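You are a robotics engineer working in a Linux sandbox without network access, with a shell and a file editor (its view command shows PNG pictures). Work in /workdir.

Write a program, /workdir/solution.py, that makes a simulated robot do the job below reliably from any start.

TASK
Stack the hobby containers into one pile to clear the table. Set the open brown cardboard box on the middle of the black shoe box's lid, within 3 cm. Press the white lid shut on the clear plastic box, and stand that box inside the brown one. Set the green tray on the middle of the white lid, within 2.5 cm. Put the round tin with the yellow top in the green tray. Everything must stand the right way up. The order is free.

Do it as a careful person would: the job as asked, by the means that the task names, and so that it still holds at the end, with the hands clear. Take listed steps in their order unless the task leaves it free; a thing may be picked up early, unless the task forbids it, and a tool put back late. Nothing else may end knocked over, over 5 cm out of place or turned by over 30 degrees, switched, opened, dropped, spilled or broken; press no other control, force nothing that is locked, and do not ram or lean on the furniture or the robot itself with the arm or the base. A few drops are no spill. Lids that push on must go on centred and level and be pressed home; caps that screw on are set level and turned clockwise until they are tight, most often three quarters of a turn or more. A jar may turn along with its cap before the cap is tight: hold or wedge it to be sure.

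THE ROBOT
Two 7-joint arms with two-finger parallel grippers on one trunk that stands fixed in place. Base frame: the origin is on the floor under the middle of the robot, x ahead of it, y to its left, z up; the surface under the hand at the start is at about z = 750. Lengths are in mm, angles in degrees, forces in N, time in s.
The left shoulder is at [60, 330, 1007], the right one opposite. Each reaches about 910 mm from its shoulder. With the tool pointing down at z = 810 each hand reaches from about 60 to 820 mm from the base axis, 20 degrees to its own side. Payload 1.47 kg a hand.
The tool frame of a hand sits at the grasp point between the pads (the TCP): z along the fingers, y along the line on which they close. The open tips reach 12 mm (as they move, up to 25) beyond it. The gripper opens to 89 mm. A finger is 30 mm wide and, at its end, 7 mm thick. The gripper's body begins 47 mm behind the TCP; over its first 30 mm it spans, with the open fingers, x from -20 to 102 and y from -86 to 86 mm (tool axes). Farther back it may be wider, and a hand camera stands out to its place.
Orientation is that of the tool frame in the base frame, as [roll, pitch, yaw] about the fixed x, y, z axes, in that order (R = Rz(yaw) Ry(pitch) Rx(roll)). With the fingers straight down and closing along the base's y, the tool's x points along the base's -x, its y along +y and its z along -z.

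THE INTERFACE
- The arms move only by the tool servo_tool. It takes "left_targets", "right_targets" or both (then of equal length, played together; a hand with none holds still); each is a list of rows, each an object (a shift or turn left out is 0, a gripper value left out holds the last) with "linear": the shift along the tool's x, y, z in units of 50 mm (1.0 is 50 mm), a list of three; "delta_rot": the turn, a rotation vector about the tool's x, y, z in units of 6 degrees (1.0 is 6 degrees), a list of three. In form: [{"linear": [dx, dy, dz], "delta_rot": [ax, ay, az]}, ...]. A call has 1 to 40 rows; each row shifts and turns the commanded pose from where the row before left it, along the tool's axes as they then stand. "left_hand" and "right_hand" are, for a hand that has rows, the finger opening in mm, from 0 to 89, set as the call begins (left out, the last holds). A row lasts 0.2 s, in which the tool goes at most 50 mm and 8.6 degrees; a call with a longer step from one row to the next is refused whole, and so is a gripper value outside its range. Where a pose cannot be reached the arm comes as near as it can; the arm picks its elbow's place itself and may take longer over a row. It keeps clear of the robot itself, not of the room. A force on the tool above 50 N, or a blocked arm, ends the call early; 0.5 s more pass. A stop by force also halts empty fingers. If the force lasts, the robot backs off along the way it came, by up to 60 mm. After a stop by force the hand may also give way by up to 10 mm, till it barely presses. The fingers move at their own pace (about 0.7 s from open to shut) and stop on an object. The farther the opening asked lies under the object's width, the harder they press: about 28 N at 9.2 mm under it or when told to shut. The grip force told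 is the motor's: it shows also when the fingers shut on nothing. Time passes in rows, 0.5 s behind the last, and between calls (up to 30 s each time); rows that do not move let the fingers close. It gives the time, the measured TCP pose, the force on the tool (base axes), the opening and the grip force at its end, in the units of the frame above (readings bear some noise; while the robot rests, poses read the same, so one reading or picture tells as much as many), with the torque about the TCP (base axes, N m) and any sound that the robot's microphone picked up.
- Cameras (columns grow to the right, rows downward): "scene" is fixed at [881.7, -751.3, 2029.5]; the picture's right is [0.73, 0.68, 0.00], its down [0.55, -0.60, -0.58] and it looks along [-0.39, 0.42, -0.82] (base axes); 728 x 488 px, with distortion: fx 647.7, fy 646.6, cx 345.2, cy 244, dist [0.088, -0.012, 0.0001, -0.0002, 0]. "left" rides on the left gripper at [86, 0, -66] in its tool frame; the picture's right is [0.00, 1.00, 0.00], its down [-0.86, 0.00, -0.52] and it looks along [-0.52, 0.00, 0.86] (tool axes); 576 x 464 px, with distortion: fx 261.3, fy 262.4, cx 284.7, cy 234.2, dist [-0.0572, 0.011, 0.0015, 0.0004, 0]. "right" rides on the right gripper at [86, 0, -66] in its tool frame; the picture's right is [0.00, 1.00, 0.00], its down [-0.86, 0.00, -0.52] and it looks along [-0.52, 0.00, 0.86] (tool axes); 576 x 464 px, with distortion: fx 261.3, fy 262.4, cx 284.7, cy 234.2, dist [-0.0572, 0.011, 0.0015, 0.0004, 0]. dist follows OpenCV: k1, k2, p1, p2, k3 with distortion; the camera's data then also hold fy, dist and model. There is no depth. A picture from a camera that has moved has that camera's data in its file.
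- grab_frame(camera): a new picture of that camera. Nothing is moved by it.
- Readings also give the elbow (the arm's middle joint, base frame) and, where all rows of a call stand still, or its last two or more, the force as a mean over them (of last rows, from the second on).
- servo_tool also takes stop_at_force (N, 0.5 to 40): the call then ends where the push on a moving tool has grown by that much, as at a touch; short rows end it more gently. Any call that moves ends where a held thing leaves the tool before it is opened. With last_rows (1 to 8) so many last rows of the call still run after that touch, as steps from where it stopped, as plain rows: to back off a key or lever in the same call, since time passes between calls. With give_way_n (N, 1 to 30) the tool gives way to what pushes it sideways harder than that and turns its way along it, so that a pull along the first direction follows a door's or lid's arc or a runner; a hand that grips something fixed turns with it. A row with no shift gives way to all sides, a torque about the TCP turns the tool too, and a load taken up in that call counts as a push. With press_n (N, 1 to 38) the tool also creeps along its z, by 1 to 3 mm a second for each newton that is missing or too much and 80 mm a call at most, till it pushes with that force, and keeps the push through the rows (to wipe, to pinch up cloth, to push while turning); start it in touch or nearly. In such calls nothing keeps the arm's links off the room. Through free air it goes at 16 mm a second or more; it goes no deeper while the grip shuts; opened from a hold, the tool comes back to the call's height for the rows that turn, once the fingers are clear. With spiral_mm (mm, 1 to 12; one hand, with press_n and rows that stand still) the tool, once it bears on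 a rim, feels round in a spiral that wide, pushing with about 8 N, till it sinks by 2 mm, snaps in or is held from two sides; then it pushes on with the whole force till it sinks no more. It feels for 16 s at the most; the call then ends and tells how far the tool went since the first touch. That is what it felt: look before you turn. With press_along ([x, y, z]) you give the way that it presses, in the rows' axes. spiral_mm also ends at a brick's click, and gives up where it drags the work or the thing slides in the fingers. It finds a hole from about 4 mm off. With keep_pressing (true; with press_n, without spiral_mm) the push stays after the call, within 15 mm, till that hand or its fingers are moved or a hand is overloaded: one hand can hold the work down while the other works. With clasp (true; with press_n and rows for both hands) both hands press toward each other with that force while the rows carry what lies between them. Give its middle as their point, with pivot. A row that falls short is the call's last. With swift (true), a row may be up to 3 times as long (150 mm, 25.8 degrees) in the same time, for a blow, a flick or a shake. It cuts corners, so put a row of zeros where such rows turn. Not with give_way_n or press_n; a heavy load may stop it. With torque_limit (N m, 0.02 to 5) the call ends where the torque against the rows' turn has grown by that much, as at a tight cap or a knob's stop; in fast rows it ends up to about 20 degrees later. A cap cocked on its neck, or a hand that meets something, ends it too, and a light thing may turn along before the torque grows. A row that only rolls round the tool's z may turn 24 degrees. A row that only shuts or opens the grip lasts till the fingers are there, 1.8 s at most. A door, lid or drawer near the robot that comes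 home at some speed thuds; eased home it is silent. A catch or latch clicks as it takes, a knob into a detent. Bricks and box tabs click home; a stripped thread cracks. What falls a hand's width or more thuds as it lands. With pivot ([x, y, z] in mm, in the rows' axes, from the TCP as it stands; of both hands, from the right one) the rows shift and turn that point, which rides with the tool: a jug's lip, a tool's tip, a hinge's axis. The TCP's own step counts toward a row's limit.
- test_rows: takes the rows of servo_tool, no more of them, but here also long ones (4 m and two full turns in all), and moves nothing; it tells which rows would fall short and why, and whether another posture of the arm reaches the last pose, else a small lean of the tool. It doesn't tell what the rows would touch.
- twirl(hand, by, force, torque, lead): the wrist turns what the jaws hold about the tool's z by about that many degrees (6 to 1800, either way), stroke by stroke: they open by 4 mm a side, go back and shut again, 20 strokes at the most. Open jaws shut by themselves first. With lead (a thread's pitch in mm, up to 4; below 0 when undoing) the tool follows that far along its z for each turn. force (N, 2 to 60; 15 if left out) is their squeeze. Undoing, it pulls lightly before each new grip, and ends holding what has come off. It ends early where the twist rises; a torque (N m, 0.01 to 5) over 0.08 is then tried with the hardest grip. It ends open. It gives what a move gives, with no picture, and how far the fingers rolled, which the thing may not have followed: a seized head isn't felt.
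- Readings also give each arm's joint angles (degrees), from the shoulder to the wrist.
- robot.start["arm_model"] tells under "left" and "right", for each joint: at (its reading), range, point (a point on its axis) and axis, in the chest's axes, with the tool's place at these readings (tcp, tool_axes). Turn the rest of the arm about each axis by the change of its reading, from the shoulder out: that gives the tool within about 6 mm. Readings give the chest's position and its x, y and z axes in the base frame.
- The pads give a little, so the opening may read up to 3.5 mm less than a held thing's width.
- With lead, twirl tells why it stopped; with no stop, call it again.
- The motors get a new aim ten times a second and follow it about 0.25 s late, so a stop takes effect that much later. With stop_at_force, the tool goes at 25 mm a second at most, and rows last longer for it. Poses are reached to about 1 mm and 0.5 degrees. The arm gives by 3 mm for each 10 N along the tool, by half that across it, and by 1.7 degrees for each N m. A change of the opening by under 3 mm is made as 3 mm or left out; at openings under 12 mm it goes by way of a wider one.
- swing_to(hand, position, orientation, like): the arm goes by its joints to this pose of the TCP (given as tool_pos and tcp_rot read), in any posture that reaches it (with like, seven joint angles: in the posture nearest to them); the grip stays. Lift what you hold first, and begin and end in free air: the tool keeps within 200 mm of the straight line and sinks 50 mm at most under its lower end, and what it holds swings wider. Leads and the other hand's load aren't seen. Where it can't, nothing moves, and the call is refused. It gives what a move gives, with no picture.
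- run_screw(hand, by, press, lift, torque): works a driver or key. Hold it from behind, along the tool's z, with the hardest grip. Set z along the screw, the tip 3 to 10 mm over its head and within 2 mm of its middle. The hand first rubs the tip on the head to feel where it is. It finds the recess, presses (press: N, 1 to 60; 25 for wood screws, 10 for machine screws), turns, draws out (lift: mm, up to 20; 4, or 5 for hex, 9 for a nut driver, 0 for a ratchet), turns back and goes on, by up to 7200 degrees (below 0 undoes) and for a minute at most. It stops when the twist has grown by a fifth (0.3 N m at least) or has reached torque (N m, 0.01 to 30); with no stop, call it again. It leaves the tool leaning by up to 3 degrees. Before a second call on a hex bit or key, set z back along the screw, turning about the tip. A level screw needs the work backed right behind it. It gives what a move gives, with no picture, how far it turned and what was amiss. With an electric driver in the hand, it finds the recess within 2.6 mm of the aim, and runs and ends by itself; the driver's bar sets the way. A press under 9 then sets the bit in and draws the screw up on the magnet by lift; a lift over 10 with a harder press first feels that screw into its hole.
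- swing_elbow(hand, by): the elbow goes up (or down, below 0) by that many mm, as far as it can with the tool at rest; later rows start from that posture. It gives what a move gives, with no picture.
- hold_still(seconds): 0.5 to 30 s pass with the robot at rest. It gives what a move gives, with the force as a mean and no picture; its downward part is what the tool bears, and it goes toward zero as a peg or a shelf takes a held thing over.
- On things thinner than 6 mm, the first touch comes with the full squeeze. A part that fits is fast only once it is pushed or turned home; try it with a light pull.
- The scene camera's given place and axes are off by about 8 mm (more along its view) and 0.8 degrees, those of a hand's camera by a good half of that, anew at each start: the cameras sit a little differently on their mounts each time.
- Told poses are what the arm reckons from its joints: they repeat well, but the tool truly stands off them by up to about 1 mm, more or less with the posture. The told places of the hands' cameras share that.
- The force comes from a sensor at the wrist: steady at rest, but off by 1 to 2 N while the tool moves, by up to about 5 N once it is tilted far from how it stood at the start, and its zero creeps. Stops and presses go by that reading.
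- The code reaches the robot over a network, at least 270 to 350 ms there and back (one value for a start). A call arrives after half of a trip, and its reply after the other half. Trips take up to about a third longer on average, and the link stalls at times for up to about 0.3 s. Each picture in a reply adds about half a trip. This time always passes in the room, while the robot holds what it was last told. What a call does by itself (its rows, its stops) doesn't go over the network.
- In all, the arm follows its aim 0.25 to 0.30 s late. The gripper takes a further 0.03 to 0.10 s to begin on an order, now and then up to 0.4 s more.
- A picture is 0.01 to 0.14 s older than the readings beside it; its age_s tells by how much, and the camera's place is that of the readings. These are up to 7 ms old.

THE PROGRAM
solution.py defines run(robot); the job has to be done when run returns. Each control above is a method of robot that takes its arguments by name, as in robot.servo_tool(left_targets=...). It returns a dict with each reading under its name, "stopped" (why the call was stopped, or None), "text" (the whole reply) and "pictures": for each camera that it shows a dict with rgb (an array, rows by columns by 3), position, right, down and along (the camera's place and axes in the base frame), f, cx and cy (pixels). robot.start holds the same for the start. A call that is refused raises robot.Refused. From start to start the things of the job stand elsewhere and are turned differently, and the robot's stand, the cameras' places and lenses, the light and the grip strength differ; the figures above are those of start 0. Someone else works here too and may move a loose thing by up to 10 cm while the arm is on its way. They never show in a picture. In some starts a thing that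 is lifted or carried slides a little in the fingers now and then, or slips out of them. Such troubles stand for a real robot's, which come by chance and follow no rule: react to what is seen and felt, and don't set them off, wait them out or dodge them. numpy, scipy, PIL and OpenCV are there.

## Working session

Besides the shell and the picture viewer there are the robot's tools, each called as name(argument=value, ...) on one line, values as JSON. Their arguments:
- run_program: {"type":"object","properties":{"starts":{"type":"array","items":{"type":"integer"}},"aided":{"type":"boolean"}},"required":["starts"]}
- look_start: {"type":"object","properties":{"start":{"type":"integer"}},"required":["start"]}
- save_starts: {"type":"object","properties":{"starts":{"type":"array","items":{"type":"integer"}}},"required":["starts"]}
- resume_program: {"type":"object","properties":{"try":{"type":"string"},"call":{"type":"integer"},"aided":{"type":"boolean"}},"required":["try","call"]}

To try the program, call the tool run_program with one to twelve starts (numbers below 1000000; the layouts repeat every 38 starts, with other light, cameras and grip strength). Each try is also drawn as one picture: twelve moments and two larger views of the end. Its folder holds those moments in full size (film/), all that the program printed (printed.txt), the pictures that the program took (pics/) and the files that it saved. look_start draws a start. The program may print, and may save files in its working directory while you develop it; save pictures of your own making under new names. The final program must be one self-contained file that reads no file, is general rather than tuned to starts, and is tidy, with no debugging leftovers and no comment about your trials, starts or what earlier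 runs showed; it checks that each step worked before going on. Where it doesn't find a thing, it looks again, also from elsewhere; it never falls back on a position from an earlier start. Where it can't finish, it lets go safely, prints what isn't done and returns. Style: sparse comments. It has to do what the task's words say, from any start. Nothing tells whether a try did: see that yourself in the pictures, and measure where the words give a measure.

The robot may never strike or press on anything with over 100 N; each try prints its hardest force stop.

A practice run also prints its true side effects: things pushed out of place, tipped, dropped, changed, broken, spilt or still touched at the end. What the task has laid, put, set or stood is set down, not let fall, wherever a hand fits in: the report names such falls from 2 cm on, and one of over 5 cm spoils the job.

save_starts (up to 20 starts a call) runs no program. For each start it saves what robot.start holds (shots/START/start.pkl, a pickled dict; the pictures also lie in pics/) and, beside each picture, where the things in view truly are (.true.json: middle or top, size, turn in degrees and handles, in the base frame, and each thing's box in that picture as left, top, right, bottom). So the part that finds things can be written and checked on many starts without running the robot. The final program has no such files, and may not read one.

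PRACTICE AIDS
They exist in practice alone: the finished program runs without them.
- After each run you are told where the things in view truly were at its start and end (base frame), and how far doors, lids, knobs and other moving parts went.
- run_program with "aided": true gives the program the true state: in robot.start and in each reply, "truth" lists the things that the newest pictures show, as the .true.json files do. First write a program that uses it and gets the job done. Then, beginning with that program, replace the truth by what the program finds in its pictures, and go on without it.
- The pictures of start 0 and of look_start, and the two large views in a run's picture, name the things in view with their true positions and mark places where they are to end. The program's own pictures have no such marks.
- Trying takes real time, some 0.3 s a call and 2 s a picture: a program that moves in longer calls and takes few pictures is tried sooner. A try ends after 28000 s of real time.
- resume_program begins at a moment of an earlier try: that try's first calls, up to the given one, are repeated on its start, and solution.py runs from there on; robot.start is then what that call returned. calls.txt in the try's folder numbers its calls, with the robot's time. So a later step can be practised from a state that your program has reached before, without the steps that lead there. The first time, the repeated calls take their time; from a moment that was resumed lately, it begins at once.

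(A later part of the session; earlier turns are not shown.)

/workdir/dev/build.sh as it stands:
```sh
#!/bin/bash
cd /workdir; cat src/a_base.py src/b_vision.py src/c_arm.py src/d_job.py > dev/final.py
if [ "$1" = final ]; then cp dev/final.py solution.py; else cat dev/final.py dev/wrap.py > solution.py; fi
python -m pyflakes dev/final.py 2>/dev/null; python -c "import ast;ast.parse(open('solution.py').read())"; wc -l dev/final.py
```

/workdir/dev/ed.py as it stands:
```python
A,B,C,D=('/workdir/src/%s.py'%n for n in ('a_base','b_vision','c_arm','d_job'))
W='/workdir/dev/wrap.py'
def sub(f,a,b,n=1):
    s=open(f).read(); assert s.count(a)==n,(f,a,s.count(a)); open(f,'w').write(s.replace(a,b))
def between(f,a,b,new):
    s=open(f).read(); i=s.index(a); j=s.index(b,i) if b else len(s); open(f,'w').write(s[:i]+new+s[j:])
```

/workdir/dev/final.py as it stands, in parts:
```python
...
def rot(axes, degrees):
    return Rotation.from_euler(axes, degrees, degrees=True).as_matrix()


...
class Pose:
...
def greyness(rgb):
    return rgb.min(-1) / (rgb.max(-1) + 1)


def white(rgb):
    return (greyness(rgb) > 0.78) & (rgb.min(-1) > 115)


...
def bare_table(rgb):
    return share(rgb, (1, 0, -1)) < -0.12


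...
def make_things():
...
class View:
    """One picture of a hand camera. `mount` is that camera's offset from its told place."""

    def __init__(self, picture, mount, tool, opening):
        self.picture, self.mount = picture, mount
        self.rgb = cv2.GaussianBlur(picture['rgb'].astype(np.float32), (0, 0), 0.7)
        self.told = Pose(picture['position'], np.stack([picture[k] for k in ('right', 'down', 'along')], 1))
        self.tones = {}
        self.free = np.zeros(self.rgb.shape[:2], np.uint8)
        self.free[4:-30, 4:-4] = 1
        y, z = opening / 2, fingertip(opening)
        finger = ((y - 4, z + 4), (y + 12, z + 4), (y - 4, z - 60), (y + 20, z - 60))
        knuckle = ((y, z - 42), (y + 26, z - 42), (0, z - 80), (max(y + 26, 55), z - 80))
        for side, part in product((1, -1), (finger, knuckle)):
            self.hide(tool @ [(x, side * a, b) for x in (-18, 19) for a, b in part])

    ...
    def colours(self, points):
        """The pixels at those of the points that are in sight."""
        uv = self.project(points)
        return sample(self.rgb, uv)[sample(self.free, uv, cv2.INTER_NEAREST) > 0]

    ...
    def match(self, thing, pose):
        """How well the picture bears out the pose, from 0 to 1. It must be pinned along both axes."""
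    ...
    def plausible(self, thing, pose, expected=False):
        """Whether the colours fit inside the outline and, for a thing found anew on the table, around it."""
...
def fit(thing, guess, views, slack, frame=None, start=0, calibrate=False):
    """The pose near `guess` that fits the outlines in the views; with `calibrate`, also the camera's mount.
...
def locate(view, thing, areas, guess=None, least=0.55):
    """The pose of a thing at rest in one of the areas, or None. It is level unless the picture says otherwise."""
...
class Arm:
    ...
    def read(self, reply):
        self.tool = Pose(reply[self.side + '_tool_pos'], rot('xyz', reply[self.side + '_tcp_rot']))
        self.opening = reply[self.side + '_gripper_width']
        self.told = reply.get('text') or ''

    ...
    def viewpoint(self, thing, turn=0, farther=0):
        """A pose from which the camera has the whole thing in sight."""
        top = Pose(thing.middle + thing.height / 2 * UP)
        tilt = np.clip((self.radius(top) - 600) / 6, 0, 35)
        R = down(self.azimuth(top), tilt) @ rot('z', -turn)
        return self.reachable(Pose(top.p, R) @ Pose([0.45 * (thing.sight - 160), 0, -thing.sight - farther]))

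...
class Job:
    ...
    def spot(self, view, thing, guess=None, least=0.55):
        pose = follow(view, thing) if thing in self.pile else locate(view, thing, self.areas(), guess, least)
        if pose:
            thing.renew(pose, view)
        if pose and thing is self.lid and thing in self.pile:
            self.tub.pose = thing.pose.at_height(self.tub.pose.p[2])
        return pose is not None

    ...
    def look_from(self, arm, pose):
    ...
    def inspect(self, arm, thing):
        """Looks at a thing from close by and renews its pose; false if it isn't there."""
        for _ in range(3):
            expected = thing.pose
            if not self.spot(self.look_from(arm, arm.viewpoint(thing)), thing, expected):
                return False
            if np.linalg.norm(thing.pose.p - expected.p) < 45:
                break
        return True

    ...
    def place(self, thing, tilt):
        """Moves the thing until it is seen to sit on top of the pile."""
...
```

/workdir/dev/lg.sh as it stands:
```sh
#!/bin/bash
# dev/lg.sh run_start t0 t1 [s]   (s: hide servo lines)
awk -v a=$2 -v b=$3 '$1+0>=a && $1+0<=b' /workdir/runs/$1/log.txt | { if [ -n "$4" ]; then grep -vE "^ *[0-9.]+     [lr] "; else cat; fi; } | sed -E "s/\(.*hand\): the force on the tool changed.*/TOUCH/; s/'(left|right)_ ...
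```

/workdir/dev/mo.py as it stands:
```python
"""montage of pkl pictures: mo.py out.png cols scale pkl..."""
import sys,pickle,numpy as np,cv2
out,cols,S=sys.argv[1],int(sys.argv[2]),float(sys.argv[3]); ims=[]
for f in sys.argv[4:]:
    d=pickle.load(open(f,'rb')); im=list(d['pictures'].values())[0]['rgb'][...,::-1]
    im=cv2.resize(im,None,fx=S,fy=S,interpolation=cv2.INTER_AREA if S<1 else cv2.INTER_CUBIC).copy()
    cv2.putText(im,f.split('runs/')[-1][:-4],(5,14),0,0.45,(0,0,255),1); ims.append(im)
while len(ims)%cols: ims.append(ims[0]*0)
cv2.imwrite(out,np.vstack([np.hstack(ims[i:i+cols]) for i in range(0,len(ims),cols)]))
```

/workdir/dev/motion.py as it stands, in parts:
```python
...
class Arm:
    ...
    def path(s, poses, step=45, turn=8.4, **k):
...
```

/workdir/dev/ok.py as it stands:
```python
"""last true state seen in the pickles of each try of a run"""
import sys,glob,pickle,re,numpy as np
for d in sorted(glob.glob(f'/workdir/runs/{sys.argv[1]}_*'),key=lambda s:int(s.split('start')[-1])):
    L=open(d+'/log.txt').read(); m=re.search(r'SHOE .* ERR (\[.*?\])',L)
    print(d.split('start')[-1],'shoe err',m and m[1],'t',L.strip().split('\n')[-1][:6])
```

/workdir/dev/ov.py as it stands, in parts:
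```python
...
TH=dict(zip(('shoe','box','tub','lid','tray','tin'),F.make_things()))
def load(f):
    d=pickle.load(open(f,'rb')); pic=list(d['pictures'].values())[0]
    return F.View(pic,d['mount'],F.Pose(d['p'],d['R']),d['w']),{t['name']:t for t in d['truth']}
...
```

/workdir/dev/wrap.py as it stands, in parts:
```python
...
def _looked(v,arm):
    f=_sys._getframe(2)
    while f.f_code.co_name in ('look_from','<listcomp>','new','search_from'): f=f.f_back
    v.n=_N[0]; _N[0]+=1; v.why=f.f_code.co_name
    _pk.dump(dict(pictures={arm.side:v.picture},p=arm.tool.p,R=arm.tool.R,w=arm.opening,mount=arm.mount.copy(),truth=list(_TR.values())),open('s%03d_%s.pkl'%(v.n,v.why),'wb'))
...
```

run_program(starts=[8,26,28,30,32,34,35,36,37], aided=true)

```text
start 8: the program ran to its end; ended at 349 s after 173 calls; force stops 0; side effects: none; picture: runs/039_start8/film.png
truly, at the start (base frame, mm): kit box middle [396.0, 361.0, 768.0], turned -154.0 degrees; box lid middle [440.0, 100.0, 852.0], turned 0.0 degrees; lidded parts box middle [425.0, -491.0, 780.0], turned -18.0 degrees; kit box top [396.0, 361.0, 751.0], turned -154.0 degrees; parts tray middle [537.0, -292.0, 758.0], turned 0.0 degrees; lid middle [510.0, -130.0, 763.0], turned -90.0 degrees; tin of beeswax middle [593.0, 291.0, 762.0], turned 173.0 degrees; parts tray top [537.0, -292.0, 751.0], turned 0.0 degrees; shoe box middle [440.0, 100.0, 808.0], turned 0.0 degrees; front bumper middle [643.0, 77.0, 751.0], turned -12.0 degrees; rear bumper middle [667.0, 110.0, 751.0], turned -49.0 degrees; axle bar middle [683.0, 30.0, 751.0], turned -80.0 degrees; hub disc middle [694.0, 72.0, 751.0], turned -132.0 degrees; hub disc middle [686.0, 133.0, 751.0], turned -25.0 degrees
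truly, at the end (base frame, mm): kit box middle [442.0, 100.0, 888.0], turned 180.0 degrees; box lid middle [440.0, 100.0, 852.0], turned 0.0 degrees; lidded parts box middle [442.0, 112.0, 902.0], turned 1.0 degrees; parts tray middle [443.0, 112.0, 948.0], turned 1.0 degrees; lid middle [442.0, 112.0, 931.0], turned 1.0 degrees; tin of beeswax middle [442.0, 110.0, 954.0], turned 54.0 degrees; parts tray top [443.0, 112.0, 941.0], turned 1.0 degrees
Trying again: the brown box has been moved.
The pile is complete.

start 26: the program ran to its end; ended at 932 s after 401 calls; force stops 0; side effects: food box/cap on the floor; picture: runs/039_start26/film.png
truly, at the start (base frame, mm): kit box middle [393.0, 557.0, 768.0], turned 21.0 degrees; box lid middle [440.0, 50.0, 852.0], turned 0.0 degrees; lidded parts box middle [422.0, -467.0, 780.0], turned 166.0 degrees; kit box top [393.0, 557.0, 751.0], turned 21.0 degrees; parts tray middle [849.0, -201.0, 758.0], turned 0.0 degrees; lid middle [510.0, -180.0, 763.0], turned -90.0 degrees; tin of beeswax middle [642.0, 264.0, 762.0], turned -4.0 degrees; parts tray top [849.0, -201.0, 751.0], turned 0.0 degrees; shoe box middle [440.0, 50.0, 808.0], turned 0.0 degrees; plywood sheet middle [725.0, -335.0, 751.0], turned -8.0 degrees; display base middle [655.0, -555.0, 756.0], turned -90.0 degrees; hub disc middle [766.0, -305.0, 751.0], turned -8.0 degrees; spoked wheel middle [704.0, -82.0, 751.0], turned 6.0 degrees
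truly, at the end (base frame, mm): kit box middle [440.0, 50.0, 888.0], turned -90.0 degrees; box lid middle [440.0, 50.0, 852.0], turned 0.0 degrees; lidded parts box middle [444.0, 58.0, 902.0], turned 179.0 degrees; parts tray middle [849.0, -201.0, 758.0], turned 0.0 degrees; tin of beeswax middle [642.0, 264.0, 762.0], turned -4.0 degrees; parts tray top [849.0, -201.0, 751.0], turned 0.0 degrees
Trying again: the white lid slipped out.
Trying again: the white lid slipped out.
Trying again: the white lid is not where it was.
Trying again: the white lid is not where it was.
Trying again: the white lid is not between the fingers.
Trying again: the white lid is not free to be gripped.
Trying again: the white lid slipped out.
Stopped: the white lid is not to be seen. Not done: press the white lid shut; set the green tray on the lid; put the tin in the tray.

start 28: the program ran to its end; ended at 315 s after 159 calls; force stops 0; side effects: none; picture: runs/039_start28/film.png
truly, at the start (base frame, mm): kit box middle [355.0, 393.0, 768.0], turned 9.0 degrees; box lid middle [440.0, 50.0, 852.0], turned 0.0 degrees; lidded parts box middle [529.0, -408.0, 780.0], turned -83.0 degrees; kit box top [355.0, 393.0, 751.0], turned 9.0 degrees; parts tray middle [720.0, -171.0, 758.0], turned 0.0 degrees; lid middle [510.0, -180.0, 763.0], turned -90.0 degrees; tin of beeswax middle [561.0, 255.0, 762.0], turned -165.0 degrees; parts tray top [720.0, -171.0, 751.0], turned 0.0 degrees; shoe box middle [440.0, 50.0, 808.0], turned 0.0 degrees; front bumper middle [643.0, 27.0, 751.0], turned -12.0 degrees; rear bumper middle [667.0, 60.0, 751.0], turned -49.0 degrees; side panel middle [735.0, 140.0, 807.0], turned 18.0 degrees; hub disc middle [686.0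, 83.0, 751.0], turned -25.0 degrees; hub disc middle [694.0, 22.0, 751.0], turned -132.0 degrees; axle bar middle [683.0, -20.0, 751.0], turned -80.0 degrees; dashboard middle [716.0, 91.0, 751.0], turned -109.0 degrees
truly, at the end (base frame, mm): kit box middle [440.0, 57.0, 887.0], turned -90.0 degrees; box lid middle [440.0, 50.0, 851.0], turned 0.0 degrees; lidded parts box middle [447.0, 55.0, 901.0], turned 1.0 degrees; kit box top [440.0, 58.0, 870.0], turned -90.0 degrees; parts tray middle [447.0, 55.0, 947.0], turned 2.0 degrees; lid middle [447.0, 55.0, 930.0], turned 2.0 degrees; tin of beeswax middle [446.0, 53.0, 953.0], turned 120.0 degrees; parts tray top [447.0, 55.0, 940.0], turned 2.0 degrees
The pile is complete.

start 30: the program ran to its end; ended at 355 s after 170 calls; force stops 0; side effects: none; picture: runs/039_start30/film.png
truly, at the start (base frame, mm): kit box middle [417.0, 462.0, 768.0], turned 141.0 degrees; box lid middle [440.0, 100.0, 852.0], turned 0.0 degrees; lidded parts box middle [487.0, -408.0, 780.0], turned 37.0 degrees; kit box top [417.0, 462.0, 751.0], turned 141.0 degrees; parts tray middle [790.0, -119.0, 758.0], turned 0.0 degrees; lid middle [510.0, -130.0, 763.0], turned -90.0 degrees; tin of beeswax middle [656.0, 318.0, 762.0], turned -93.0 degrees; parts tray top [790.0, -119.0, 751.0], turned 0.0 degrees; shoe box middle [440.0, 100.0, 808.0], turned 0.0 degrees
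truly, at the end (base frame, mm): kit box middle [440.0, 100.0, 888.0], turned 90.0 degrees; box lid middle [440.0, 100.0, 852.0], turned 0.0 degrees; lidded parts box middle [450.0, 109.0, 902.0], turned 0.0 degrees; parts tray middle [448.0, 109.0, 948.0], turned 1.0 degrees; lid middle [450.0, 109.0, 931.0], turned 0.0 degrees; tin of beeswax middle [448.0, 107.0, 954.0], turned 135.0 degrees; parts tray top [448.0, 109.0, 941.0], turned 1.0 degrees
The pile is complete.

start 32: the program ran to its end; ended at 398 s after 202 calls; force stops 0; side effects: none; picture: runs/039_start32/film.png
truly, at the start (base frame, mm): kit box middle [421.0, 509.0, 768.0], turned -167.0 degrees; box lid middle [440.0, 50.0, 852.0], turned 0.0 degrees; lidded parts box middle [411.0, -457.0, 780.0], turned 106.0 degrees; kit box top [421.0, 509.0, 751.0], turned -167.0 degrees; parts tray middle [637.0, -206.0, 758.0], turned 0.0 degrees; lid middle [510.0, -180.0, 763.0], turned -90.0 degrees; tin of beeswax middle [610.0, 250.0, 762.0], turned -90.0 degrees; parts tray top [637.0, -206.0, 751.0], turned 0.0 degrees; shoe box middle [440.0, 50.0, 808.0], turned 0.0 degrees; front bumper middle [643.0, 27.0, 751.0], turned -12.0 degrees
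truly, at the end (base frame, mm): kit box middle [441.0, 54.0, 887.0], turned 91.0 degrees; box lid middle [440.0, 50.0, 851.0], turned 0.0 degrees; lidded parts box middle [448.0, 53.0, 902.0], turned 180.0 degrees; parts tray middle [448.0, 53.0, 947.0], turned -1.0 degrees; lid middle [448.0, 53.0, 931.0], turned 0.0 degrees; tin of beeswax middle [448.0, 51.0, 953.0], turned -171.0 degrees; parts tray top [448.0, 53.0, 940.0], turned -1.0 degrees
Trying again: the brown box has been moved.
Trying again: the round tin slipped out.
The pile is complete.

start 34: the program ran to its end; ended at 327 s after 159 calls; force stops 0; side effects: none; picture: runs/039_start34/film.png
truly, at the start (base frame, mm): kit box middle [418.0, 510.0, 768.0], turned 174.0 degrees; box lid middle [440.0, 50.0, 852.0], turned 0.0 degrees; lidded parts box middle [460.0, -525.0, 780.0], turned -125.0 degrees; kit box top [418.0, 510.0, 751.0], turned 174.0 degrees; parts tray middle [734.0, -185.0, 758.0], turned 0.0 degrees; lid middle [510.0, -180.0, 763.0], turned -90.0 degrees; tin of beeswax middle [554.0, 319.0, 762.0], turned -142.0 degrees; parts tray top [734.0, -185.0, 751.0], turned 0.0 degrees; shoe box middle [440.0, 50.0, 808.0], turned 0.0 degrees; front bumper middle [643.0, 27.0, 751.0], turned -12.0 degrees
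truly, at the end (base frame, mm): kit box middle [440.0, 50.0, 888.0], turned 90.0 degrees; box lid middle [440.0, 50.0, 852.0], turned 0.0 degrees; lidded parts box middle [447.0, 50.0, 902.0], turned 2.0 degrees; parts tray middle [447.0, 51.0, 948.0], turned 1.0 degrees; lid middle [447.0, 50.0, 931.0], turned 2.0 degrees; tin of beeswax middle [447.0, 51.0, 954.0], turned 131.0 degrees; parts tray top [447.0, 51.0, 941.0], turned 1.0 degrees
The pile is complete.

start 35: the program ran to its end; ended at 338 s after 166 calls; force stops 0; side effects: none; picture: runs/039_start35/film.png
truly, at the start (base frame, mm): kit box middle [413.0, 462.0, 768.0], turned -93.0 degrees; box lid middle [490.0, 100.0, 852.0], turned 0.0 degrees; lidded parts box middle [529.0, -513.0, 780.0], turned -61.0 degrees; kit box top [413.0, 462.0, 751.0], turned -93.0 degrees; parts tray middle [792.0, -98.0, 758.0], turned 0.0 degrees; lid middle [560.0, -130.0, 763.0], turned -90.0 degrees; tin of beeswax middle [709.0, 308.0, 762.0], turned 5.0 degrees; parts tray top [792.0, -98.0, 751.0], turned 0.0 degrees; shoe box middle [490.0, 100.0, 808.0], turned 0.0 degrees; front bumper middle [693.0, 77.0, 751.0], turned -12.0 degrees; rear bumper middle [717.0, 110.0, 751.0], turned -49.0 degrees; side panel middle [785.0, 190.0, 807.0], turned 18.0 degrees; hub disc middle [736.0, 133.0, 751.0], turned -25.0 degrees
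truly, at the end (base frame, mm): kit box middle [489.0, 98.0, 888.0], turned 180.0 degrees; box lid middle [490.0, 100.0, 852.0], turned 0.0 degrees; lidded parts box middle [495.0, 97.0, 902.0], turned 2.0 degrees; parts tray middle [495.0, 96.0, 948.0], turned 2.0 degrees; lid middle [495.0, 97.0, 931.0], turned 2.0 degrees; tin of beeswax middle [494.0, 95.0, 954.0], turned -37.0 degrees; parts tray top [495.0, 96.0, 941.0], turned 2.0 degrees
The pile is complete.

start 36: the program ran to its end; ended at 688 s after 328 calls; force stops 0; side effects: none; picture: runs/039_start36/film.png
truly, at the start (base frame, mm): kit box middle [386.0, 539.0, 768.0], turned 1.0 degrees; box lid middle [440.0, 100.0, 852.0], turned 0.0 degrees; lidded parts box middle [418.0, -469.0, 780.0], turned -114.0 degrees; kit box top [386.0, 539.0, 751.0], turned 1.0 degrees; parts tray middle [751.0, -126.0, 758.0], turned 0.0 degrees; lid middle [510.0, -130.0, 763.0], turned -90.0 degrees; tin of beeswax middle [556.0, 308.0, 762.0], turned -150.0 degrees; parts tray top [751.0, -126.0, 751.0], turned 0.0 degrees; shoe box middle [440.0, 100.0, 808.0], turned 0.0 degrees; plywood sheet middle [725.0, -285.0, 751.0], turned -8.0 degrees; front bumper middle [643.0, 77.0, 751.0], turned -12.0 degrees; rear bumper middle [667.0, 110.0, 751.0], turned -49.0 degrees; side panel middle [735.0, 190.0, 807.0], turned 18.0 degrees; hub disc middle [766.0, -255.0, 751.0], turned -8.0 degrees; hub disc middle [686.0, 133.0, 751.0], turned -25.0 degrees; display base middle [655.0, -505.0, 756.0], turned -90.0 degrees
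truly, at the end (base frame, mm): kit box middle [440.0, 103.0, 888.0], turned -90.0 degrees; box lid middle [440.0, 100.0, 852.0], turned 0.0 degrees; lidded parts box middle [440.0, 94.0, 902.0], turned 0.0 degrees; parts tray middle [439.0, 94.0, 948.0], turned 0.0 degrees; lid middle [440.0, 94.0, 931.0], turned 0.0 degrees; tin of beeswax middle [442.0, 95.0, 954.0], turned 40.0 degrees; parts tray top [439.0, 94.0, 941.0], turned 0.0 degrees
Trying again: the brown box did not come to rest on the black shoe box.
Trying again: the white lid slipped out.
Trying again: the green tray slipped out.
Trying again: the round tin slipped out.
Trying again: the round tin slipped out.
The pile is complete.

start 37: the program ran to its end; ended at 359 s after 174 calls; force stops 0; side effects: none; picture: runs/039_start37/film.png
truly, at the start (base frame, mm): kit box middle [358.0, 437.0, 768.0], turned 161.0 degrees; box lid middle [390.0, 50.0, 852.0], turned 0.0 degrees; lidded parts box middle [342.0, -382.0, 780.0], turned -140.0 degrees; kit box top [358.0, 437.0, 751.0], turned 161.0 degrees; parts tray middle [818.0, -184.0, 758.0], turned 0.0 degrees; lid middle [460.0, -180.0, 763.0], turned -90.0 degrees; tin of beeswax middle [590.0, 256.0, 762.0], turned 97.0 degrees; parts tray top [818.0, -184.0, 751.0], turned 0.0 degrees; shoe box middle [390.0, 50.0, 808.0], turned 0.0 degrees; spoked wheel middle [654.0, -82.0, 751.0], turned 6.0 degrees; axle bar middle [633.0, -20.0, 751.0], turned -80.0 degrees; front bumper middle [593.0, 27.0, 751.0], turned -12.0 degrees; side panel middle [685.0, 140.0, 807.0], turned 18.0 degrees; rear bumper middle [617.0, 60.0, 751.0], turned -49.0 degrees; plywood sheet middle [675.0, -335.0, 751.0], turned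 -8.0 degrees; nose panel middle [662.0, -10.0, 751.0], turned -101.0 degrees
truly, at the end (base frame, mm): kit box middle [391.0, 49.0, 888.0], turned 90.0 degrees; box lid middle [390.0, 50.0, 852.0], turned 0.0 degrees; lidded parts box middle [401.0, 50.0, 902.0], turned -178.0 degrees; parts tray middle [401.0, 50.0, 948.0], turned 2.0 degrees; lid middle [401.0, 50.0, 931.0], turned 2.0 degrees; tin of beeswax middle [400.0, 49.0, 954.0], turned -20.0 degrees; parts tray top [401.0, 50.0, 941.0], turned 2.0 degrees; display base middle [605.0, -555.0, 756.0], turned -90.0 degrees
Trying again: the brown box has been moved.
The pile is complete.
```

```bash
cd /workdir && python dev/sum.py 039; python dev/ok.py 039
```

```text
8: 80 box has been moved. N L5.1 L3.8 345 The pile is complete.
26: 183 lid slipped out. S(491,22,928 t17/16 e2) R(l7 l17 c0 >0) 260 lid slipped out. S(455,359,756 t4/3 e2) 345 lid is not where it was. S(437,53,930 t8/8 e1) R(l6 l8 c0 >0) S(429,433,756 t4/3 e2) 507 lid is not where it was. S(438,53,932 t10/11 e2) R(l6 l10 c0 >0) 572 lid is not between fingers. S(434,57,945 t176/4 e2) R(l46 l49 c0 >74) 632 lid is not free to be gripped. S(434,58,928 t4/5 e1) R(l7 l4 c0 >0) 700 lid slipped out. 925 Stopped: lid is not to be seen. Not done: pr
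28: N L5.2 L3.1 311 The pile is complete.
30: N N L4.4 L3.3 351 The pile is complete.
32: 79 box has been moved. N L4.6 L2.8 316 tin slipped out. S(609,252,750 t3/0 e1) 393 The pile is complete.
34: N L4.5 L3.6 323 The pile is complete.
35: N L4.4 L3.4 333 The pile is complete.
36: 106 box did not come to rest on shoe. S(389,543,750 t1/0 e2) 276 lid slipped out. S(509,-130,755 t4/3 e0) N L4.6 L3.5 431 tray slipped out. S(662,-98,747 t1/0 e3) 535 tin slipped out. S(568,356,753 t6/0 e3) 599 tin slipped out. S(530,289,752 t3/0 e2) 683 The pile is complete.
37: 85 box has been moved. N L5.1 L3.9 354 The pile is complete.
8 shoe err [0.6, 0.8, -0.0] t  349.1
26 shoe err [0.5, -1.4, -0.0] t  931.5
28 shoe err [-0.7, -0.4, -0.0] t  314.8
30 shoe err [-0.9, 0.2, -0.0] t  355.2
32 shoe err [0.6, -0.9, -0.0] t  397.4
34 shoe err [0.4, -0.1, -0.0] t  327.1
35 shoe err [0.4, 0.3, -0.0] t  337.4
36 shoe err [-0.3, 0.6, -0.0] t  687.5
37 shoe err [-0.1, -0.5, -0.0] t  358.5
```

```bash
cd /workdir && dev/lg.sh 039_start26 150 184; echo; dev/lg.sh 039_start26 236 262 | grep -v SEARCH; echo; dev/lg.sh 039_start26 318 346; dev/lg.sh 039_start26 495 508 s
```

```text
 151.1 r 3 {h: 30.0} [440.5, 12.8, 904.0] [-174.9, -0.4, -0.2] F [-0.06, -0.08, -0.06] w 30.0 
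 153.4 r 7 [439.2, 5.1, 985.3] [-174.9, -0.4, -0.2] F [-0.2, -0.1, -0.2] w 30.0 
 153.4 LETGO
 156.0 r 9 [440.1, 51.8, 1092.1] [-179.8, -0.2, 45.1] F [-0.2, -0.2, 0.0] w 30.0 
 156.0 SEE 26 inspect clear box 1.00 [440.5, 50.9, 871.5] y179.2 t0.0 ERR [0.5, -0.9, -0.0] -0.8 (true t0)
 156.0 FOLLOW 26 inspect brown box 0.77 [440.5, 50.5, 870.0] y-90.4 t0.0 ERR [-0.5, 0.5, -0.0] -0.4 (true t0)
 156.0 SEE 0 overviews white lid 0.97 [512.5, -176.3, 758.0] y89.5 t0.4 ERR [-3.8, 2.5, 3.5] -0.5 (true t3)
 159.7 r 9 [515.1, -176.2, 942.6] [179.9, 0.2, 18.8] F [-0.2, -0.2, -0.1] w 30.0 
 159.7 SEE 27 inspect white lid 1.00 [509.2, -179.0, 754.4] y89.5 t3.2 ERR [-0.6, -0.7, -0.1] -0.5 (true t3)
 159.7 PLAN white lid right [0.0, -42.5, 38.0] head -90.4 tilt 0.0
 164.9 r 19 {h: 26.0} [468.8, -190.2, 959.0] [179.7, 2.9, -90.6] F [-0.1, -0.1, -0.2] w 26.0 
 164.9 SEE 28 confirm white lid 1.00 [510.0, -178.6, 754.9] y-90.5 t3.7 ERR [-0.8, -0.0, 0.4] -0.5 (true t3)
 167.5 r 6 [466.9, -180.6, 813.1] [179.8, 3.8, -90.5] F [-0.2, 0.0, 0.0] w 26.0 
 167.5 SEE 29 confirm white lid 0.98 [509.8, -178.8, 754.6] y-90.5 t3.7 ERR [-0.7, -0.2, 0.1] -0.5 (true t3)
 169.3 r 2 [467.5, -183.1, 813.5] [179.8, 3.8, -90.5] F [0.0, -0.1, 0.0] w 26.0 
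 170.9 r 4 {'saf': 3} [468.0, -181.1, 801.3] [-179.5, 3.7, -90.4] F [-0.1, -0.3, 0.0] w 26.0 
 173.0 r 8 {'saf': 2} [467.6, -180.2, 793.2] [-179.8, 3.4, -90.5] F [-0.2, 0.0, 0.1] w 26.0 row 6 TOUCH
 175.5 r 4 {'press_n': 3, h: 0.0} [467.6, -180.5, 793.0] [-179.7, 3.5, -90.5] F [-0.59, 0.12, 2.8] w 12.0 
 175.5 TRACK 30 take white lid 0.89 [510.3, -179.1, 755.4] y-90.8 t4.1 ERR [-1.3, 0.2, -0.1] -0.8 (true t4)
 177.6 r 4 [467.2, -180.3, 803.3] [-179.8, 3.4, -90.5] F [-0.2, -0.1, -0.3] w 12.0 
 180.5 r 10 [467.7, -181.8, 1025.9] [-179.9, 3.8, -90.5] F [-0.3, 0.1, -0.7] w 12.0 
 183.2 r 13 [445.1, 16.9, 1024.8] [179.7, 0.5, -25.1] F [-0.1, 0.1, -0.3] w 0.0 row 9 (right hand): the held thing left the tool; the commanded 
 183.2 SAY Trying again: the white lid slipped out.

 236.3 r 12 [340.1, -449.3, 1100.1] [180.0, 0.1, 0.0] F [-0.2, -0.3, -0.3] w 20.0 
 236.3 OPTION left 7 lean 16.6 cost 0 land 0.0 lean 0.0 [455.0, 397.5, 788.0] z 1047.0
 236.3 CAN True
 240.4 l 12 {h: 26.0} [523.9, 30.8, 1043.6] [-169.7, 13.2, -23.8] F [0.1, 0.4, -0.6] w 26.0 
 241.8 l 2 [523.0, 31.5, 1042.7] [-169.7, 13.2, -23.8] F [0.2, 1.0, -0.8] w 26.0 
 246.0 l 17 {'saf': 3} [515.5, 48.3, 981.5] [-169.2, 12.9, -23.6] F [0.1, 0.6, -0.7] w 26.0 
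 248.4 l 9 {'saf': 2} [513.9, 50.2, 971.1] [-169.7, 13.1, -23.7] F [0.0, 0.8, 0.1] w 26.0 row 8 TOUCH
 251.3 l 4 {'press_n': 3, h: 0.0} [513.8, 50.3, 971.2] [-169.8, 12.9, -23.7] F [0.77, 0.16, 3.34] w 12.0 
 252.9 l 4 [513.5, 50.8, 981.5] [-169.7, 13.1, -23.7] F [0.3, 0.7, -1.1] w 12.0 
 255.0 l 6 [514.4, 49.9, 1046.6] [-169.7, 13.1, -23.8] F [0.3, 0.7, -1.0] w 12.0 
 260.5 l 25 [456.9, 398.8, 832.6] [179.9, -0.1, 0.0] F [0.3, 0.3, 0.4] w 0.0 row 25 (left hand): the held thing left the tool; the commanded 
 260.5 SAY Trying again: the white lid slipped out.

 318.3 l 4 {'press_n': 3, h: 0.0} [455.1, 400.9, 792.9] [179.9, 3.5, 3.2] F [0.13, 0.62, 2.93] w 12.0 
 318.3 TRACK 49 take white lid 0.94 [455.1, 357.3, 755.8] y3.0 t3.7 ERR [-0.5, -1.5, 0.3] -0.0 (true t4)
 320.4 l 4 [455.1, 401.7, 804.0] [180.0, 3.7, 3.2] F [0.5, 0.4, -0.5] w 12.0 
 323.3 l 10 [455.4, 402.1, 1024.0] [179.7, 3.6, 3.2] F [0.2, 0.4, -0.3] w 12.0 
 327.0 l 14 [436.8, 12.5, 1024.2] [-179.3, 0.0, -0.3] F [-0.1, 0.4, 0.1] w 12.0 
 327.0 TRACK 50 put white lid 0.95 [436.6, -30.0, 982.2] y-0.7 t0.8 ERR [-0.4, -1.1, -1.3] -0.7 (true t2)
 327.0 FOLLOW 50 put clear box 0.91 [440.2, 49.1, 871.5] y179.3 t0.0 ERR [-0.2, 1.9, -0.0] -0.7 (true t0)
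 330.0 l 8 [437.5, 97.0, 1024.5] [-180.0, -0.1, -0.5] F [0.3, 0.2, 0.0] w 12.0 
 332.2 l 7 {'saf': 4} [436.9, 96.5, 993.7] [-180.0, -0.1, -0.5] F [0.4, 0.0, -0.1] w 12.0 
 335.6 l 17 {'saf': 1} [437.0, 96.7, 973.5] [-180.0, -0.1, -0.5] F [0.3, 0.3, -0.1] w 12.0 row 13 TOUCH
 337.2 l 3 {h: 20.0} [437.1, 96.7, 973.6] [-180.0, -0.1, -0.5] F [0.26, 0.29, 0.16] w 20.0 
 339.0 l 4 [436.6, 97.0, 1011.2] [179.9, -0.3, -0.5] F [0.5, 0.2, 0.5] w 20.0 
 339.0 LETGO
 342.1 l 11 [338.5, 449.2, 1099.6] [-179.9, -0.3, 0.0] F [0.0, 0.1, 0.4] w 20.0 
 345.7 r 13 [438.5, 56.4, 1115.4] [-180.0, 0.2, 45.4] F [-0.2, 0.0, 0.1] w 20.0 
 345.7 SEE 51 inspect white lid 0.00 NONE
 345.7 SAY Trying again: the white lid is not where it was.
 500.9 LETGO
 507.6 SEE 72 inspect white lid 0.00 NONE
 507.6 SAY Trying again: the white lid is not where it was.
```

```bash
cd /workdir && python dev/mo.py /tmp/m.png 2 1.1 runs/039_start26/s051_* runs/039_start26/s072_*; cat > /tmp/t.py <<'EOF'
import sys; sys.path.insert(0,'/workdir/dev')
from ov import *
import glob
for k in (51,72):
    v,tr=load(glob.glob('/workdir/runs/039_start26/s%03d_*'%k)[0]); t=TH['lid']; print(tr['lid']['centre'],tr['lid']['tilt'])
    g=F.Pose([436.7,53,932],F.rot('z',-0.7))
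    p=F.fit(t,g,[v],F.LOOSE); print(p.p.round(1),round(p.tilt,1),round(v.match(t,p),2),v.plausible(t,p,True))
    grid=[(x*t.half[0],y*t.half[1],t.height) for x in np.linspace(-.7,.7,9) for y in np.linspace(-.7,.7,9)]
    c=v.colours(p@grid); print(np.percentile(c,[10,50,90],axis=0).round(),F.white(c).mean(),np.percentile(F.greyness(c),[10,50,90]))
EOF
python /tmp/t.py
```

```text
[436.0, 55.0, 939.0] 8
[436.7  54.9 929.8] 5.9 1.0 False
[[103.  99.  94.]
 [119. 113. 108.]
 [125. 119. 114.]] 0.07407407407407407 [0.85794628 0.90394956 0.92165387]
[438.0, 56.0, 940.0] 11
[437.6  55.4 931.4] 7.9 1.0 False
[[104.  97.  91.]
 [120. 114. 109.]
 [126. 120. 116.]] 0.12345679012345678 [0.85446125 0.90138352 0.92323208]
```

View /tmp/m.png

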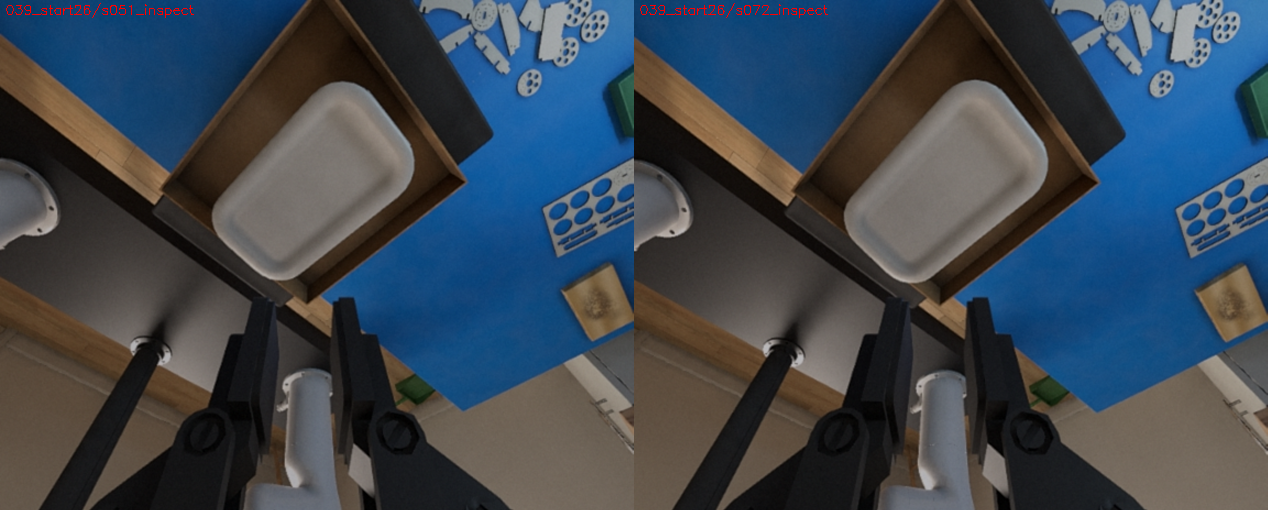

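```bash
cd /workdir && cat > /tmp/t.py <<'EOF'
import sys; sys.path.insert(0,'/workdir/dev')
from ov import *
import glob,re
R={k:[] for k in TH}; SH={t.name:k for k,t in TH.items()}; refs=[]
for d in sorted(glob.glob('/workdir/runs/02[4-9]_*')+glob.glob('/workdir/runs/03[0-39]_*')):
    try: L=open(d+'/log.txt').read()
    except: continue
    for m in re.finditer(r'SEE (\d+) (\w+) ([a-z ]+) ([\d.]+) (\[.*?\]) y(\S+) t(\S+) ERR (\[.*?\])',L):
        if float(m[4])<0.6 or np.abs(eval(m[8])).max()>12 or float(m[7])>12: continue
        f=glob.glob(d+'/s%03d_*'%int(m[1]))
        if not f: continue
        v,tr=load(f[0]); t=TH[SH[m[3]]]; p=F.Pose(eval(m[5]),F.rot('z',float(m[6])))
        c=v.colours(p@[(x*t.half[0],y*t.half[1],t.height) for x in np.linspace(-.7,.7,9) for y in np.linspace(-.7,.7,9)])
        small=v.rgb[::4,::4]; b=F.bare_table(small)
        if len(c)<8: continue
        R[SH[m[3]]].append((np.median(small[b][:,2]) if b.any() else 0,b.mean(),np.median(c.min(1)),np.median(c.max(1)),t.colour(c).mean(),p.p[2],np.median(F.greyness(c))))
for k,r in R.items():
    r=np.array(r); P=lambda x:np.percentile(x,[0,2,10,50,90,98,100]).round(2).tolist()
    print(k,len(r),'ref',P(r[:,0]),'frac',P(r[:,1])[:3]); print('   colour ok',P(r[:,4])[:4])
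    if k=='lid': print('   min',P(r[:,2]),'min/ref',P(r[:,2]/r[:,0]),'grey',P(r[:,6]))
    if k=='shoe': print('   max',P(r[:,3]),'max/ref',P(r[:,3]/r[:,0]))
    if k=='tub': print('   grey',P(r[:,6]))
EOF
python /tmp/t.py
```

```text
shoe 83 ref [115.41, 126.3, 144.36, 176.37, 215.61, 234.16, 240.77] frac [0.2, 0.22, 0.24]
   colour ok [0.89, 0.9, 0.92, 0.96]
   max [39.6, 42.58, 46.65, 55.39, 67.5, 76.2, 83.31] max/ref [0.23, 0.25, 0.27, 0.32, 0.36, 0.38, 0.39]
box 294 ref [94.13, 108.32, 134.49, 159.7, 188.18, 212.62, 225.3] frac [0.09, 0.17, 0.21]
   colour ok [0.96, 1.0, 1.0, 1.0]
tub 391 ref [111.24, 144.52, 160.21, 184.2, 216.71, 230.89, 254.21] frac [0.11, 0.26, 0.29]
   colour ok [0.0, 0.0, 0.81, 1.0]
   grey [0.49, 0.54, 0.59, 0.66, 0.71, 0.78, 0.89]
lid 226 ref [124.77, 149.21, 166.31, 201.86, 227.6, 240.5, 247.93] frac [0.23, 0.27, 0.3]
   colour ok [0.95, 0.98, 1.0, 1.0]
   min [136.81, 152.61, 179.42, 208.47, 241.81, 253.97, 254.65] min/ref [0.79, 0.84, 0.93, 1.07, 1.16, 1.22, 1.29] grey [0.87, 0.88, 0.92, 0.96, 0.98, 0.99, 1.0]
tray 238 ref [137.82, 168.08, 184.79, 212.95, 243.86, 253.26, 254.31] frac [0.25, 0.3, 0.41]
   colour ok [0.98, 1.0, 1.0, 1.0]
tin 242 ref [106.51, 126.88, 150.17, 178.38, 222.36, 231.97, 243.8] frac [0.25, 0.29, 0.35]
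   colour ok [0.79, 0.85, 0.95, 0.95]
```

```bash
cd /workdir && cp dev/final.py dev/final_old.py && python - <<'EOF'
import sys; sys.path.insert(0,'dev')
from ed import *
sub(B,"""(0, 0), 0.7)
""","""(0, 0), 0.7)
        table = self.rgb[bare_table(self.rgb)][:, 2]
        self.rgb *= np.clip(175 / np.median(table), 1, 2.2) if len(table) else 1
""")
sub(B,'''"""One picture of a hand camera. `mount` is that camera's offset from its told place."""''','''"""One picture of a hand camera, brightened if it is dim. `mount` is the camera's offset from its told place."""''')
sub(A,"(rgb.min(-1) > 115)","(rgb.min(-1) > 95)")
EOF
dev/build.sh; cat > dev/t15.py <<'EOF'
"""regression of locate on logged sightings: old against new"""
import sys; sys.path.insert(0,'/workdir/dev')
from ov import *
import glob,re
import final_old as O
TO=dict(zip(TH,O.make_things())); SH={t.name:k for k,t in TH.items()}
def loadm(M,f):
    d=pickle.load(open(f,'rb')); return M.View(list(d['pictures'].values())[0],d['mount'],M.Pose(d['p'],d['R']),d['w'])
R={k:[] for k in TH}; part=int(sys.argv[1])
for d in sorted(glob.glob('/workdir/runs/02[4-9]_*')+glob.glob('/workdir/runs/03[0-39]_*'))[part::2]:
    try: L=open(d+'/log.txt').read()
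    except: continue
    for m in re.finditer(r'SEE (\d+) (\w+) ([a-z ]+) ([\d.]+) (\[.*?\]) y(\S+) t(\S+) ERR (\[.*?\])',L):
        f=glob.glob(d+'/s%03d_*'%int(m[1]))
        if not f or np.abs(eval(m[8])).max()>12 or float(m[7])>12: continue
        k=SH[m[3]]; p0=np.array(eval(m[5])); out=[]
        a,b=loadm(O,f[0]),loadm(F,f[0])
        if abs(a.rgb.mean()/b.rgb.mean()-1)<0.03: continue
        for M,t,v in ((O,TO[k],a),(F,TH[k],b)):
            z=750 if p0[2]<800 else p0[2]
            p=M.locate(v,t,[((p0[0],p0[1],z),(250,250))],M.Pose(p0+[3,-3,0],M.rot('z',float(m[6])+1)))
            out+=[v.match(t,p),np.linalg.norm(p.p-p0)] if p else [0,99]
        R[k].append(out)
        if out[2]<out[0]-0.15 or out[3]>out[1]+3: print('worse',f[0][-36:],k,np.round(out,2))
for k,r in R.items():
    if r: r=np.array(r); print(k,len(r),'mean',r.mean(0).round(2),'fails',(r[:,[0,2]]==0).sum(0))
EOF
(python dev/t15.py 0 > /tmp/a.txt 2>&1 & python dev/t15.py 1 > /tmp/b.txt 2>&1; wait); cat /tmp/a.txt /tmp/b.txt; dev/lg.sh 039_start26 545 705 s | grep -v SEARCH
```

```text
1411 dev/final.py
worse /runs/031_start29/s008_calibrate.pkl box [0.94 0.05 0.52 5.35]
shoe 17 mean [0.82 8.21 0.83 8.2 ] fails [0 0]
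box 122 mean [0.86 0.04 0.86 0.1 ] fails [0 0]
tub 42 mean [0.98 0.04 0.98 0.04] fails [0 0]
lid 15 mean [0.99 1.59 0.99 1.59] fails [0 0]
tin 42 mean [1.   0.93 1.   0.93] fails [0 0]
shoe 18 mean [0.89 5.18 0.89 5.18] fails [0 0]
box 98 mean [0.82 0.04 0.83 0.06] fails [0 0]
tub 43 mean [0.95 0.36 0.95 0.04] fails [0 0]
lid 13 mean [1.   1.96 1.   1.96] fails [0 0]
tray 6 mean [0.92 0.4  0.92 0.41] fails [0 0]
tin 45 mean [1.   1.33 1.   1.34] fails [0 0]
 557.4 OPTION left 6 lean 10.3 cost 0 land 0.0 lean 0.0 [430.0, 392.5, 788.0] z 1027.1
 557.4 CAN True
 572.6 SAY Trying again: the white lid is not between the fingers.
 576.3 LETGO
 601.4 FOLLOW 85 sightings clear box 0.00 NONE
 601.4 SURVEY white lid misses 2 [434.4, 56.9, 945.3] y-1.4 t175.9 ERR [1.0, -1.2, -0.1] -0.4 (true t4)
 621.7 OPTION left 46 lean 49.1 cost 0.0 land 74.3 lean 60.7 [458.6, 387.0, 838.3] z 1062.8
 621.7 CAN True
 632.0 SAY Trying again: the white lid is not free to be gripped.
 635.7 LETGO
 661.6 FOLLOW 93 sightings clear box 0.00 NONE
 661.6 SURVEY white lid misses 3 [433.7, 57.6, 928.1] y178.7 t4.5 ERR [0.0, -1.3, -0.4] -0.3 (true t5)
 681.9 OPTION left 7 lean 4.5 cost 0 land 0.0 lean 0.0 [455.0, 397.5, 788.0] z 1015.6
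 681.9 CAN True
 700.4 SAY Trying again: the white lid slipped out.
 704.1 LETGO
```

```bash
cd /workdir && dev/lg.sh 039_start26 560 573; dev/lg.sh 039_start26 688 701; grep -h "left the tool" runs/0{2[4-9],3[0-9]}_*/log.txt | wc -l
```

```text
 561.4 l 11 {h: 26.0} [431.3, 30.3, 1053.5] [169.7, -2.7, -0.4] F [-0.2, -0.2, 0.6] w 26.0 
 562.7 l 2 {'saf': 12} [433.0, 32.1, 1050.4] [170.1, -2.3, -0.4] F [-0.3, -0.5, 0.6] w 26.0 
 564.0 l 2 [433.0, 30.6, 1050.5] [170.1, -2.4, -0.5] F [-0.2, -0.3, 0.7] w 26.0 
 568.2 l 17 {'saf': 3} [434.9, 18.8, 985.7] [169.8, -2.7, -0.9] F [-0.2, -0.6, 0.8] w 26.0 
 570.8 l 8 {'saf': 2} [436.8, 16.5, 973.5] [170.2, -2.3, -0.4] F [-0.2, -0.5, 1.9] w 26.0 row 8 TOUCH
 572.6 l 4 {'press_n': 3, h: 0.0} [436.7, 16.4, 973.6] [170.1, -2.3, -0.4] F [-0.3, -0.66, 2.41] w 0.0 
 572.6 SAY Trying again: the white lid is not between the fingers.
 691.0 l 17 {'saf': 3} [430.8, 101.2, 974.3] [179.4, -4.7, -1.1] F [0.2, -0.5, 0.4] w 24.8 
 693.1 l 8 {'saf': 2} [432.4, 100.4, 966.0] [179.3, -4.4, -1.4] F [-0.5, 0.0, 1.5] w 24.8 row 7 TOUCH
 695.6 l 4 {'press_n': 3, h: 0.0} [431.9, 100.5, 966.1] [179.3, -4.5, -1.4] F [-0.18, -0.29, 3.25] w 12.0 
 697.2 l 4 [431.6, 100.4, 977.3] [179.3, -4.4, -1.4] F [0.1, -0.2, 0.1] w 12.0 
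 698.9 l 4 [431.7, 101.0, 1015.7] [179.4, -4.4, -1.5] F [0.0, -0.4, 0.3] w 12.0 
 700.4 l 21 [438.2, 190.0, 1015.4] [179.3, -3.1, -1.3] F [0.2, -0.1, 0.2] w 0.0 row 4 (left hand): the held thing left the tool; the commanded p 
 700.4 SAY Trying again: the white lid slipped out.
51
```

View /workdir/runs/039_start26/film.png

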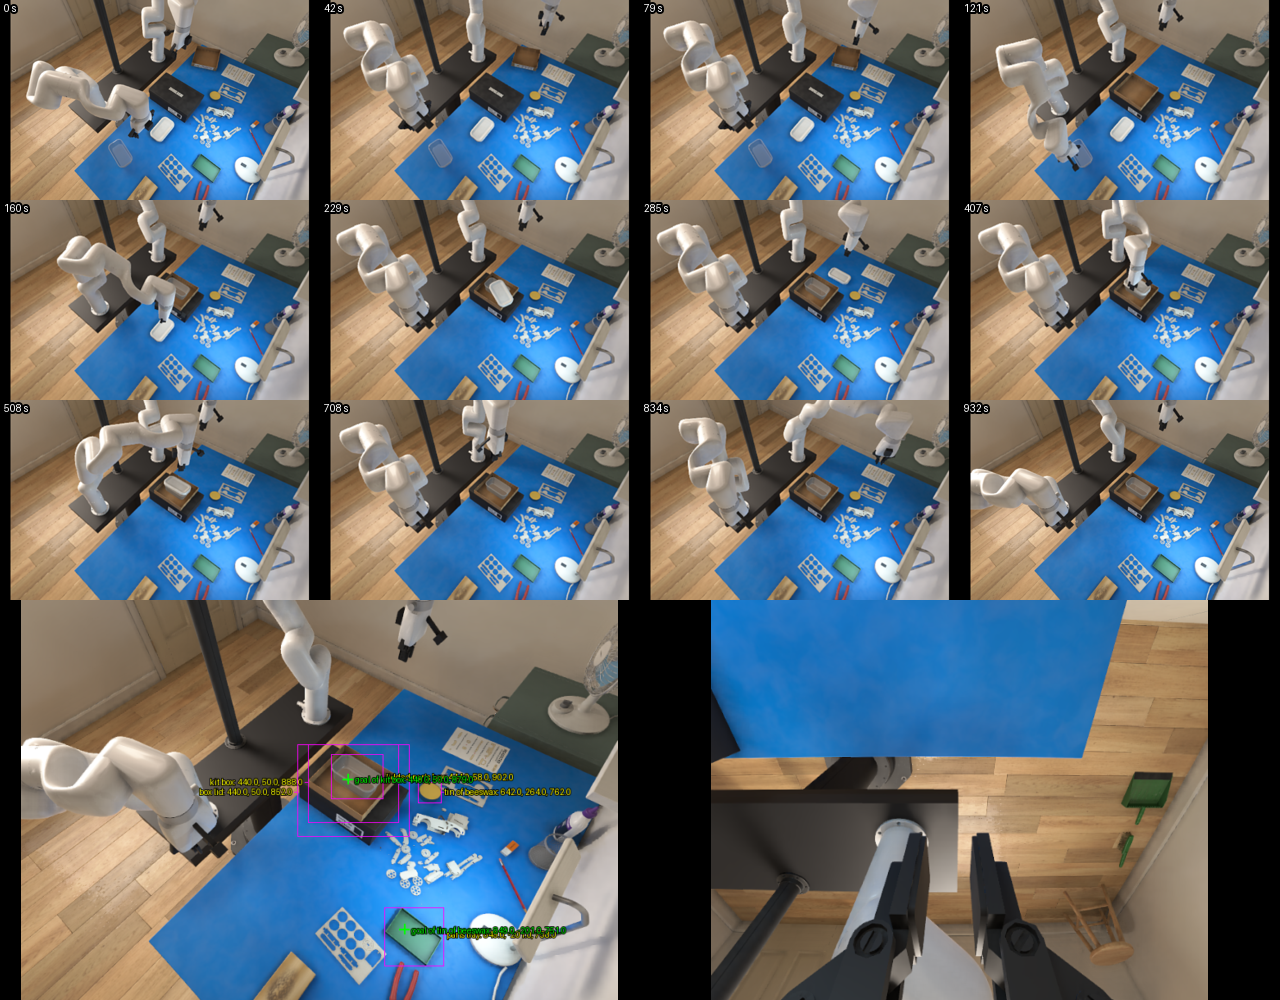

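```bash
cd /workdir && python - <<'EOF'
import sys; sys.path.insert(0,'dev')
from ed import *
sub(D,'''        """Looks at a thing from close by and renews its pose; false if it isn't there."""
        for _ in range(3):
            expected = thing.pose
            if not self.spot(self.look_from(arm, arm.viewpoint(thing)), thing, expected):
                return False
''','''        """Looks at a thing from close by, if need be from two sides, and renews its pose; false if it isn't there."""
        for _ in range(3):
            expected = thing.pose
            poses = arm.viewpoint(thing), arm.viewpoint(thing, 90, 70)
            if not any(self.spot(self.look_from(arm, pose), thing, expected) for pose in poses):
                return False
''')
sub(W,"'new','search_from')","'new','search_from','<genexpr>')")
EOF
dev/build.sh
```

```text
1412 dev/final.py
```

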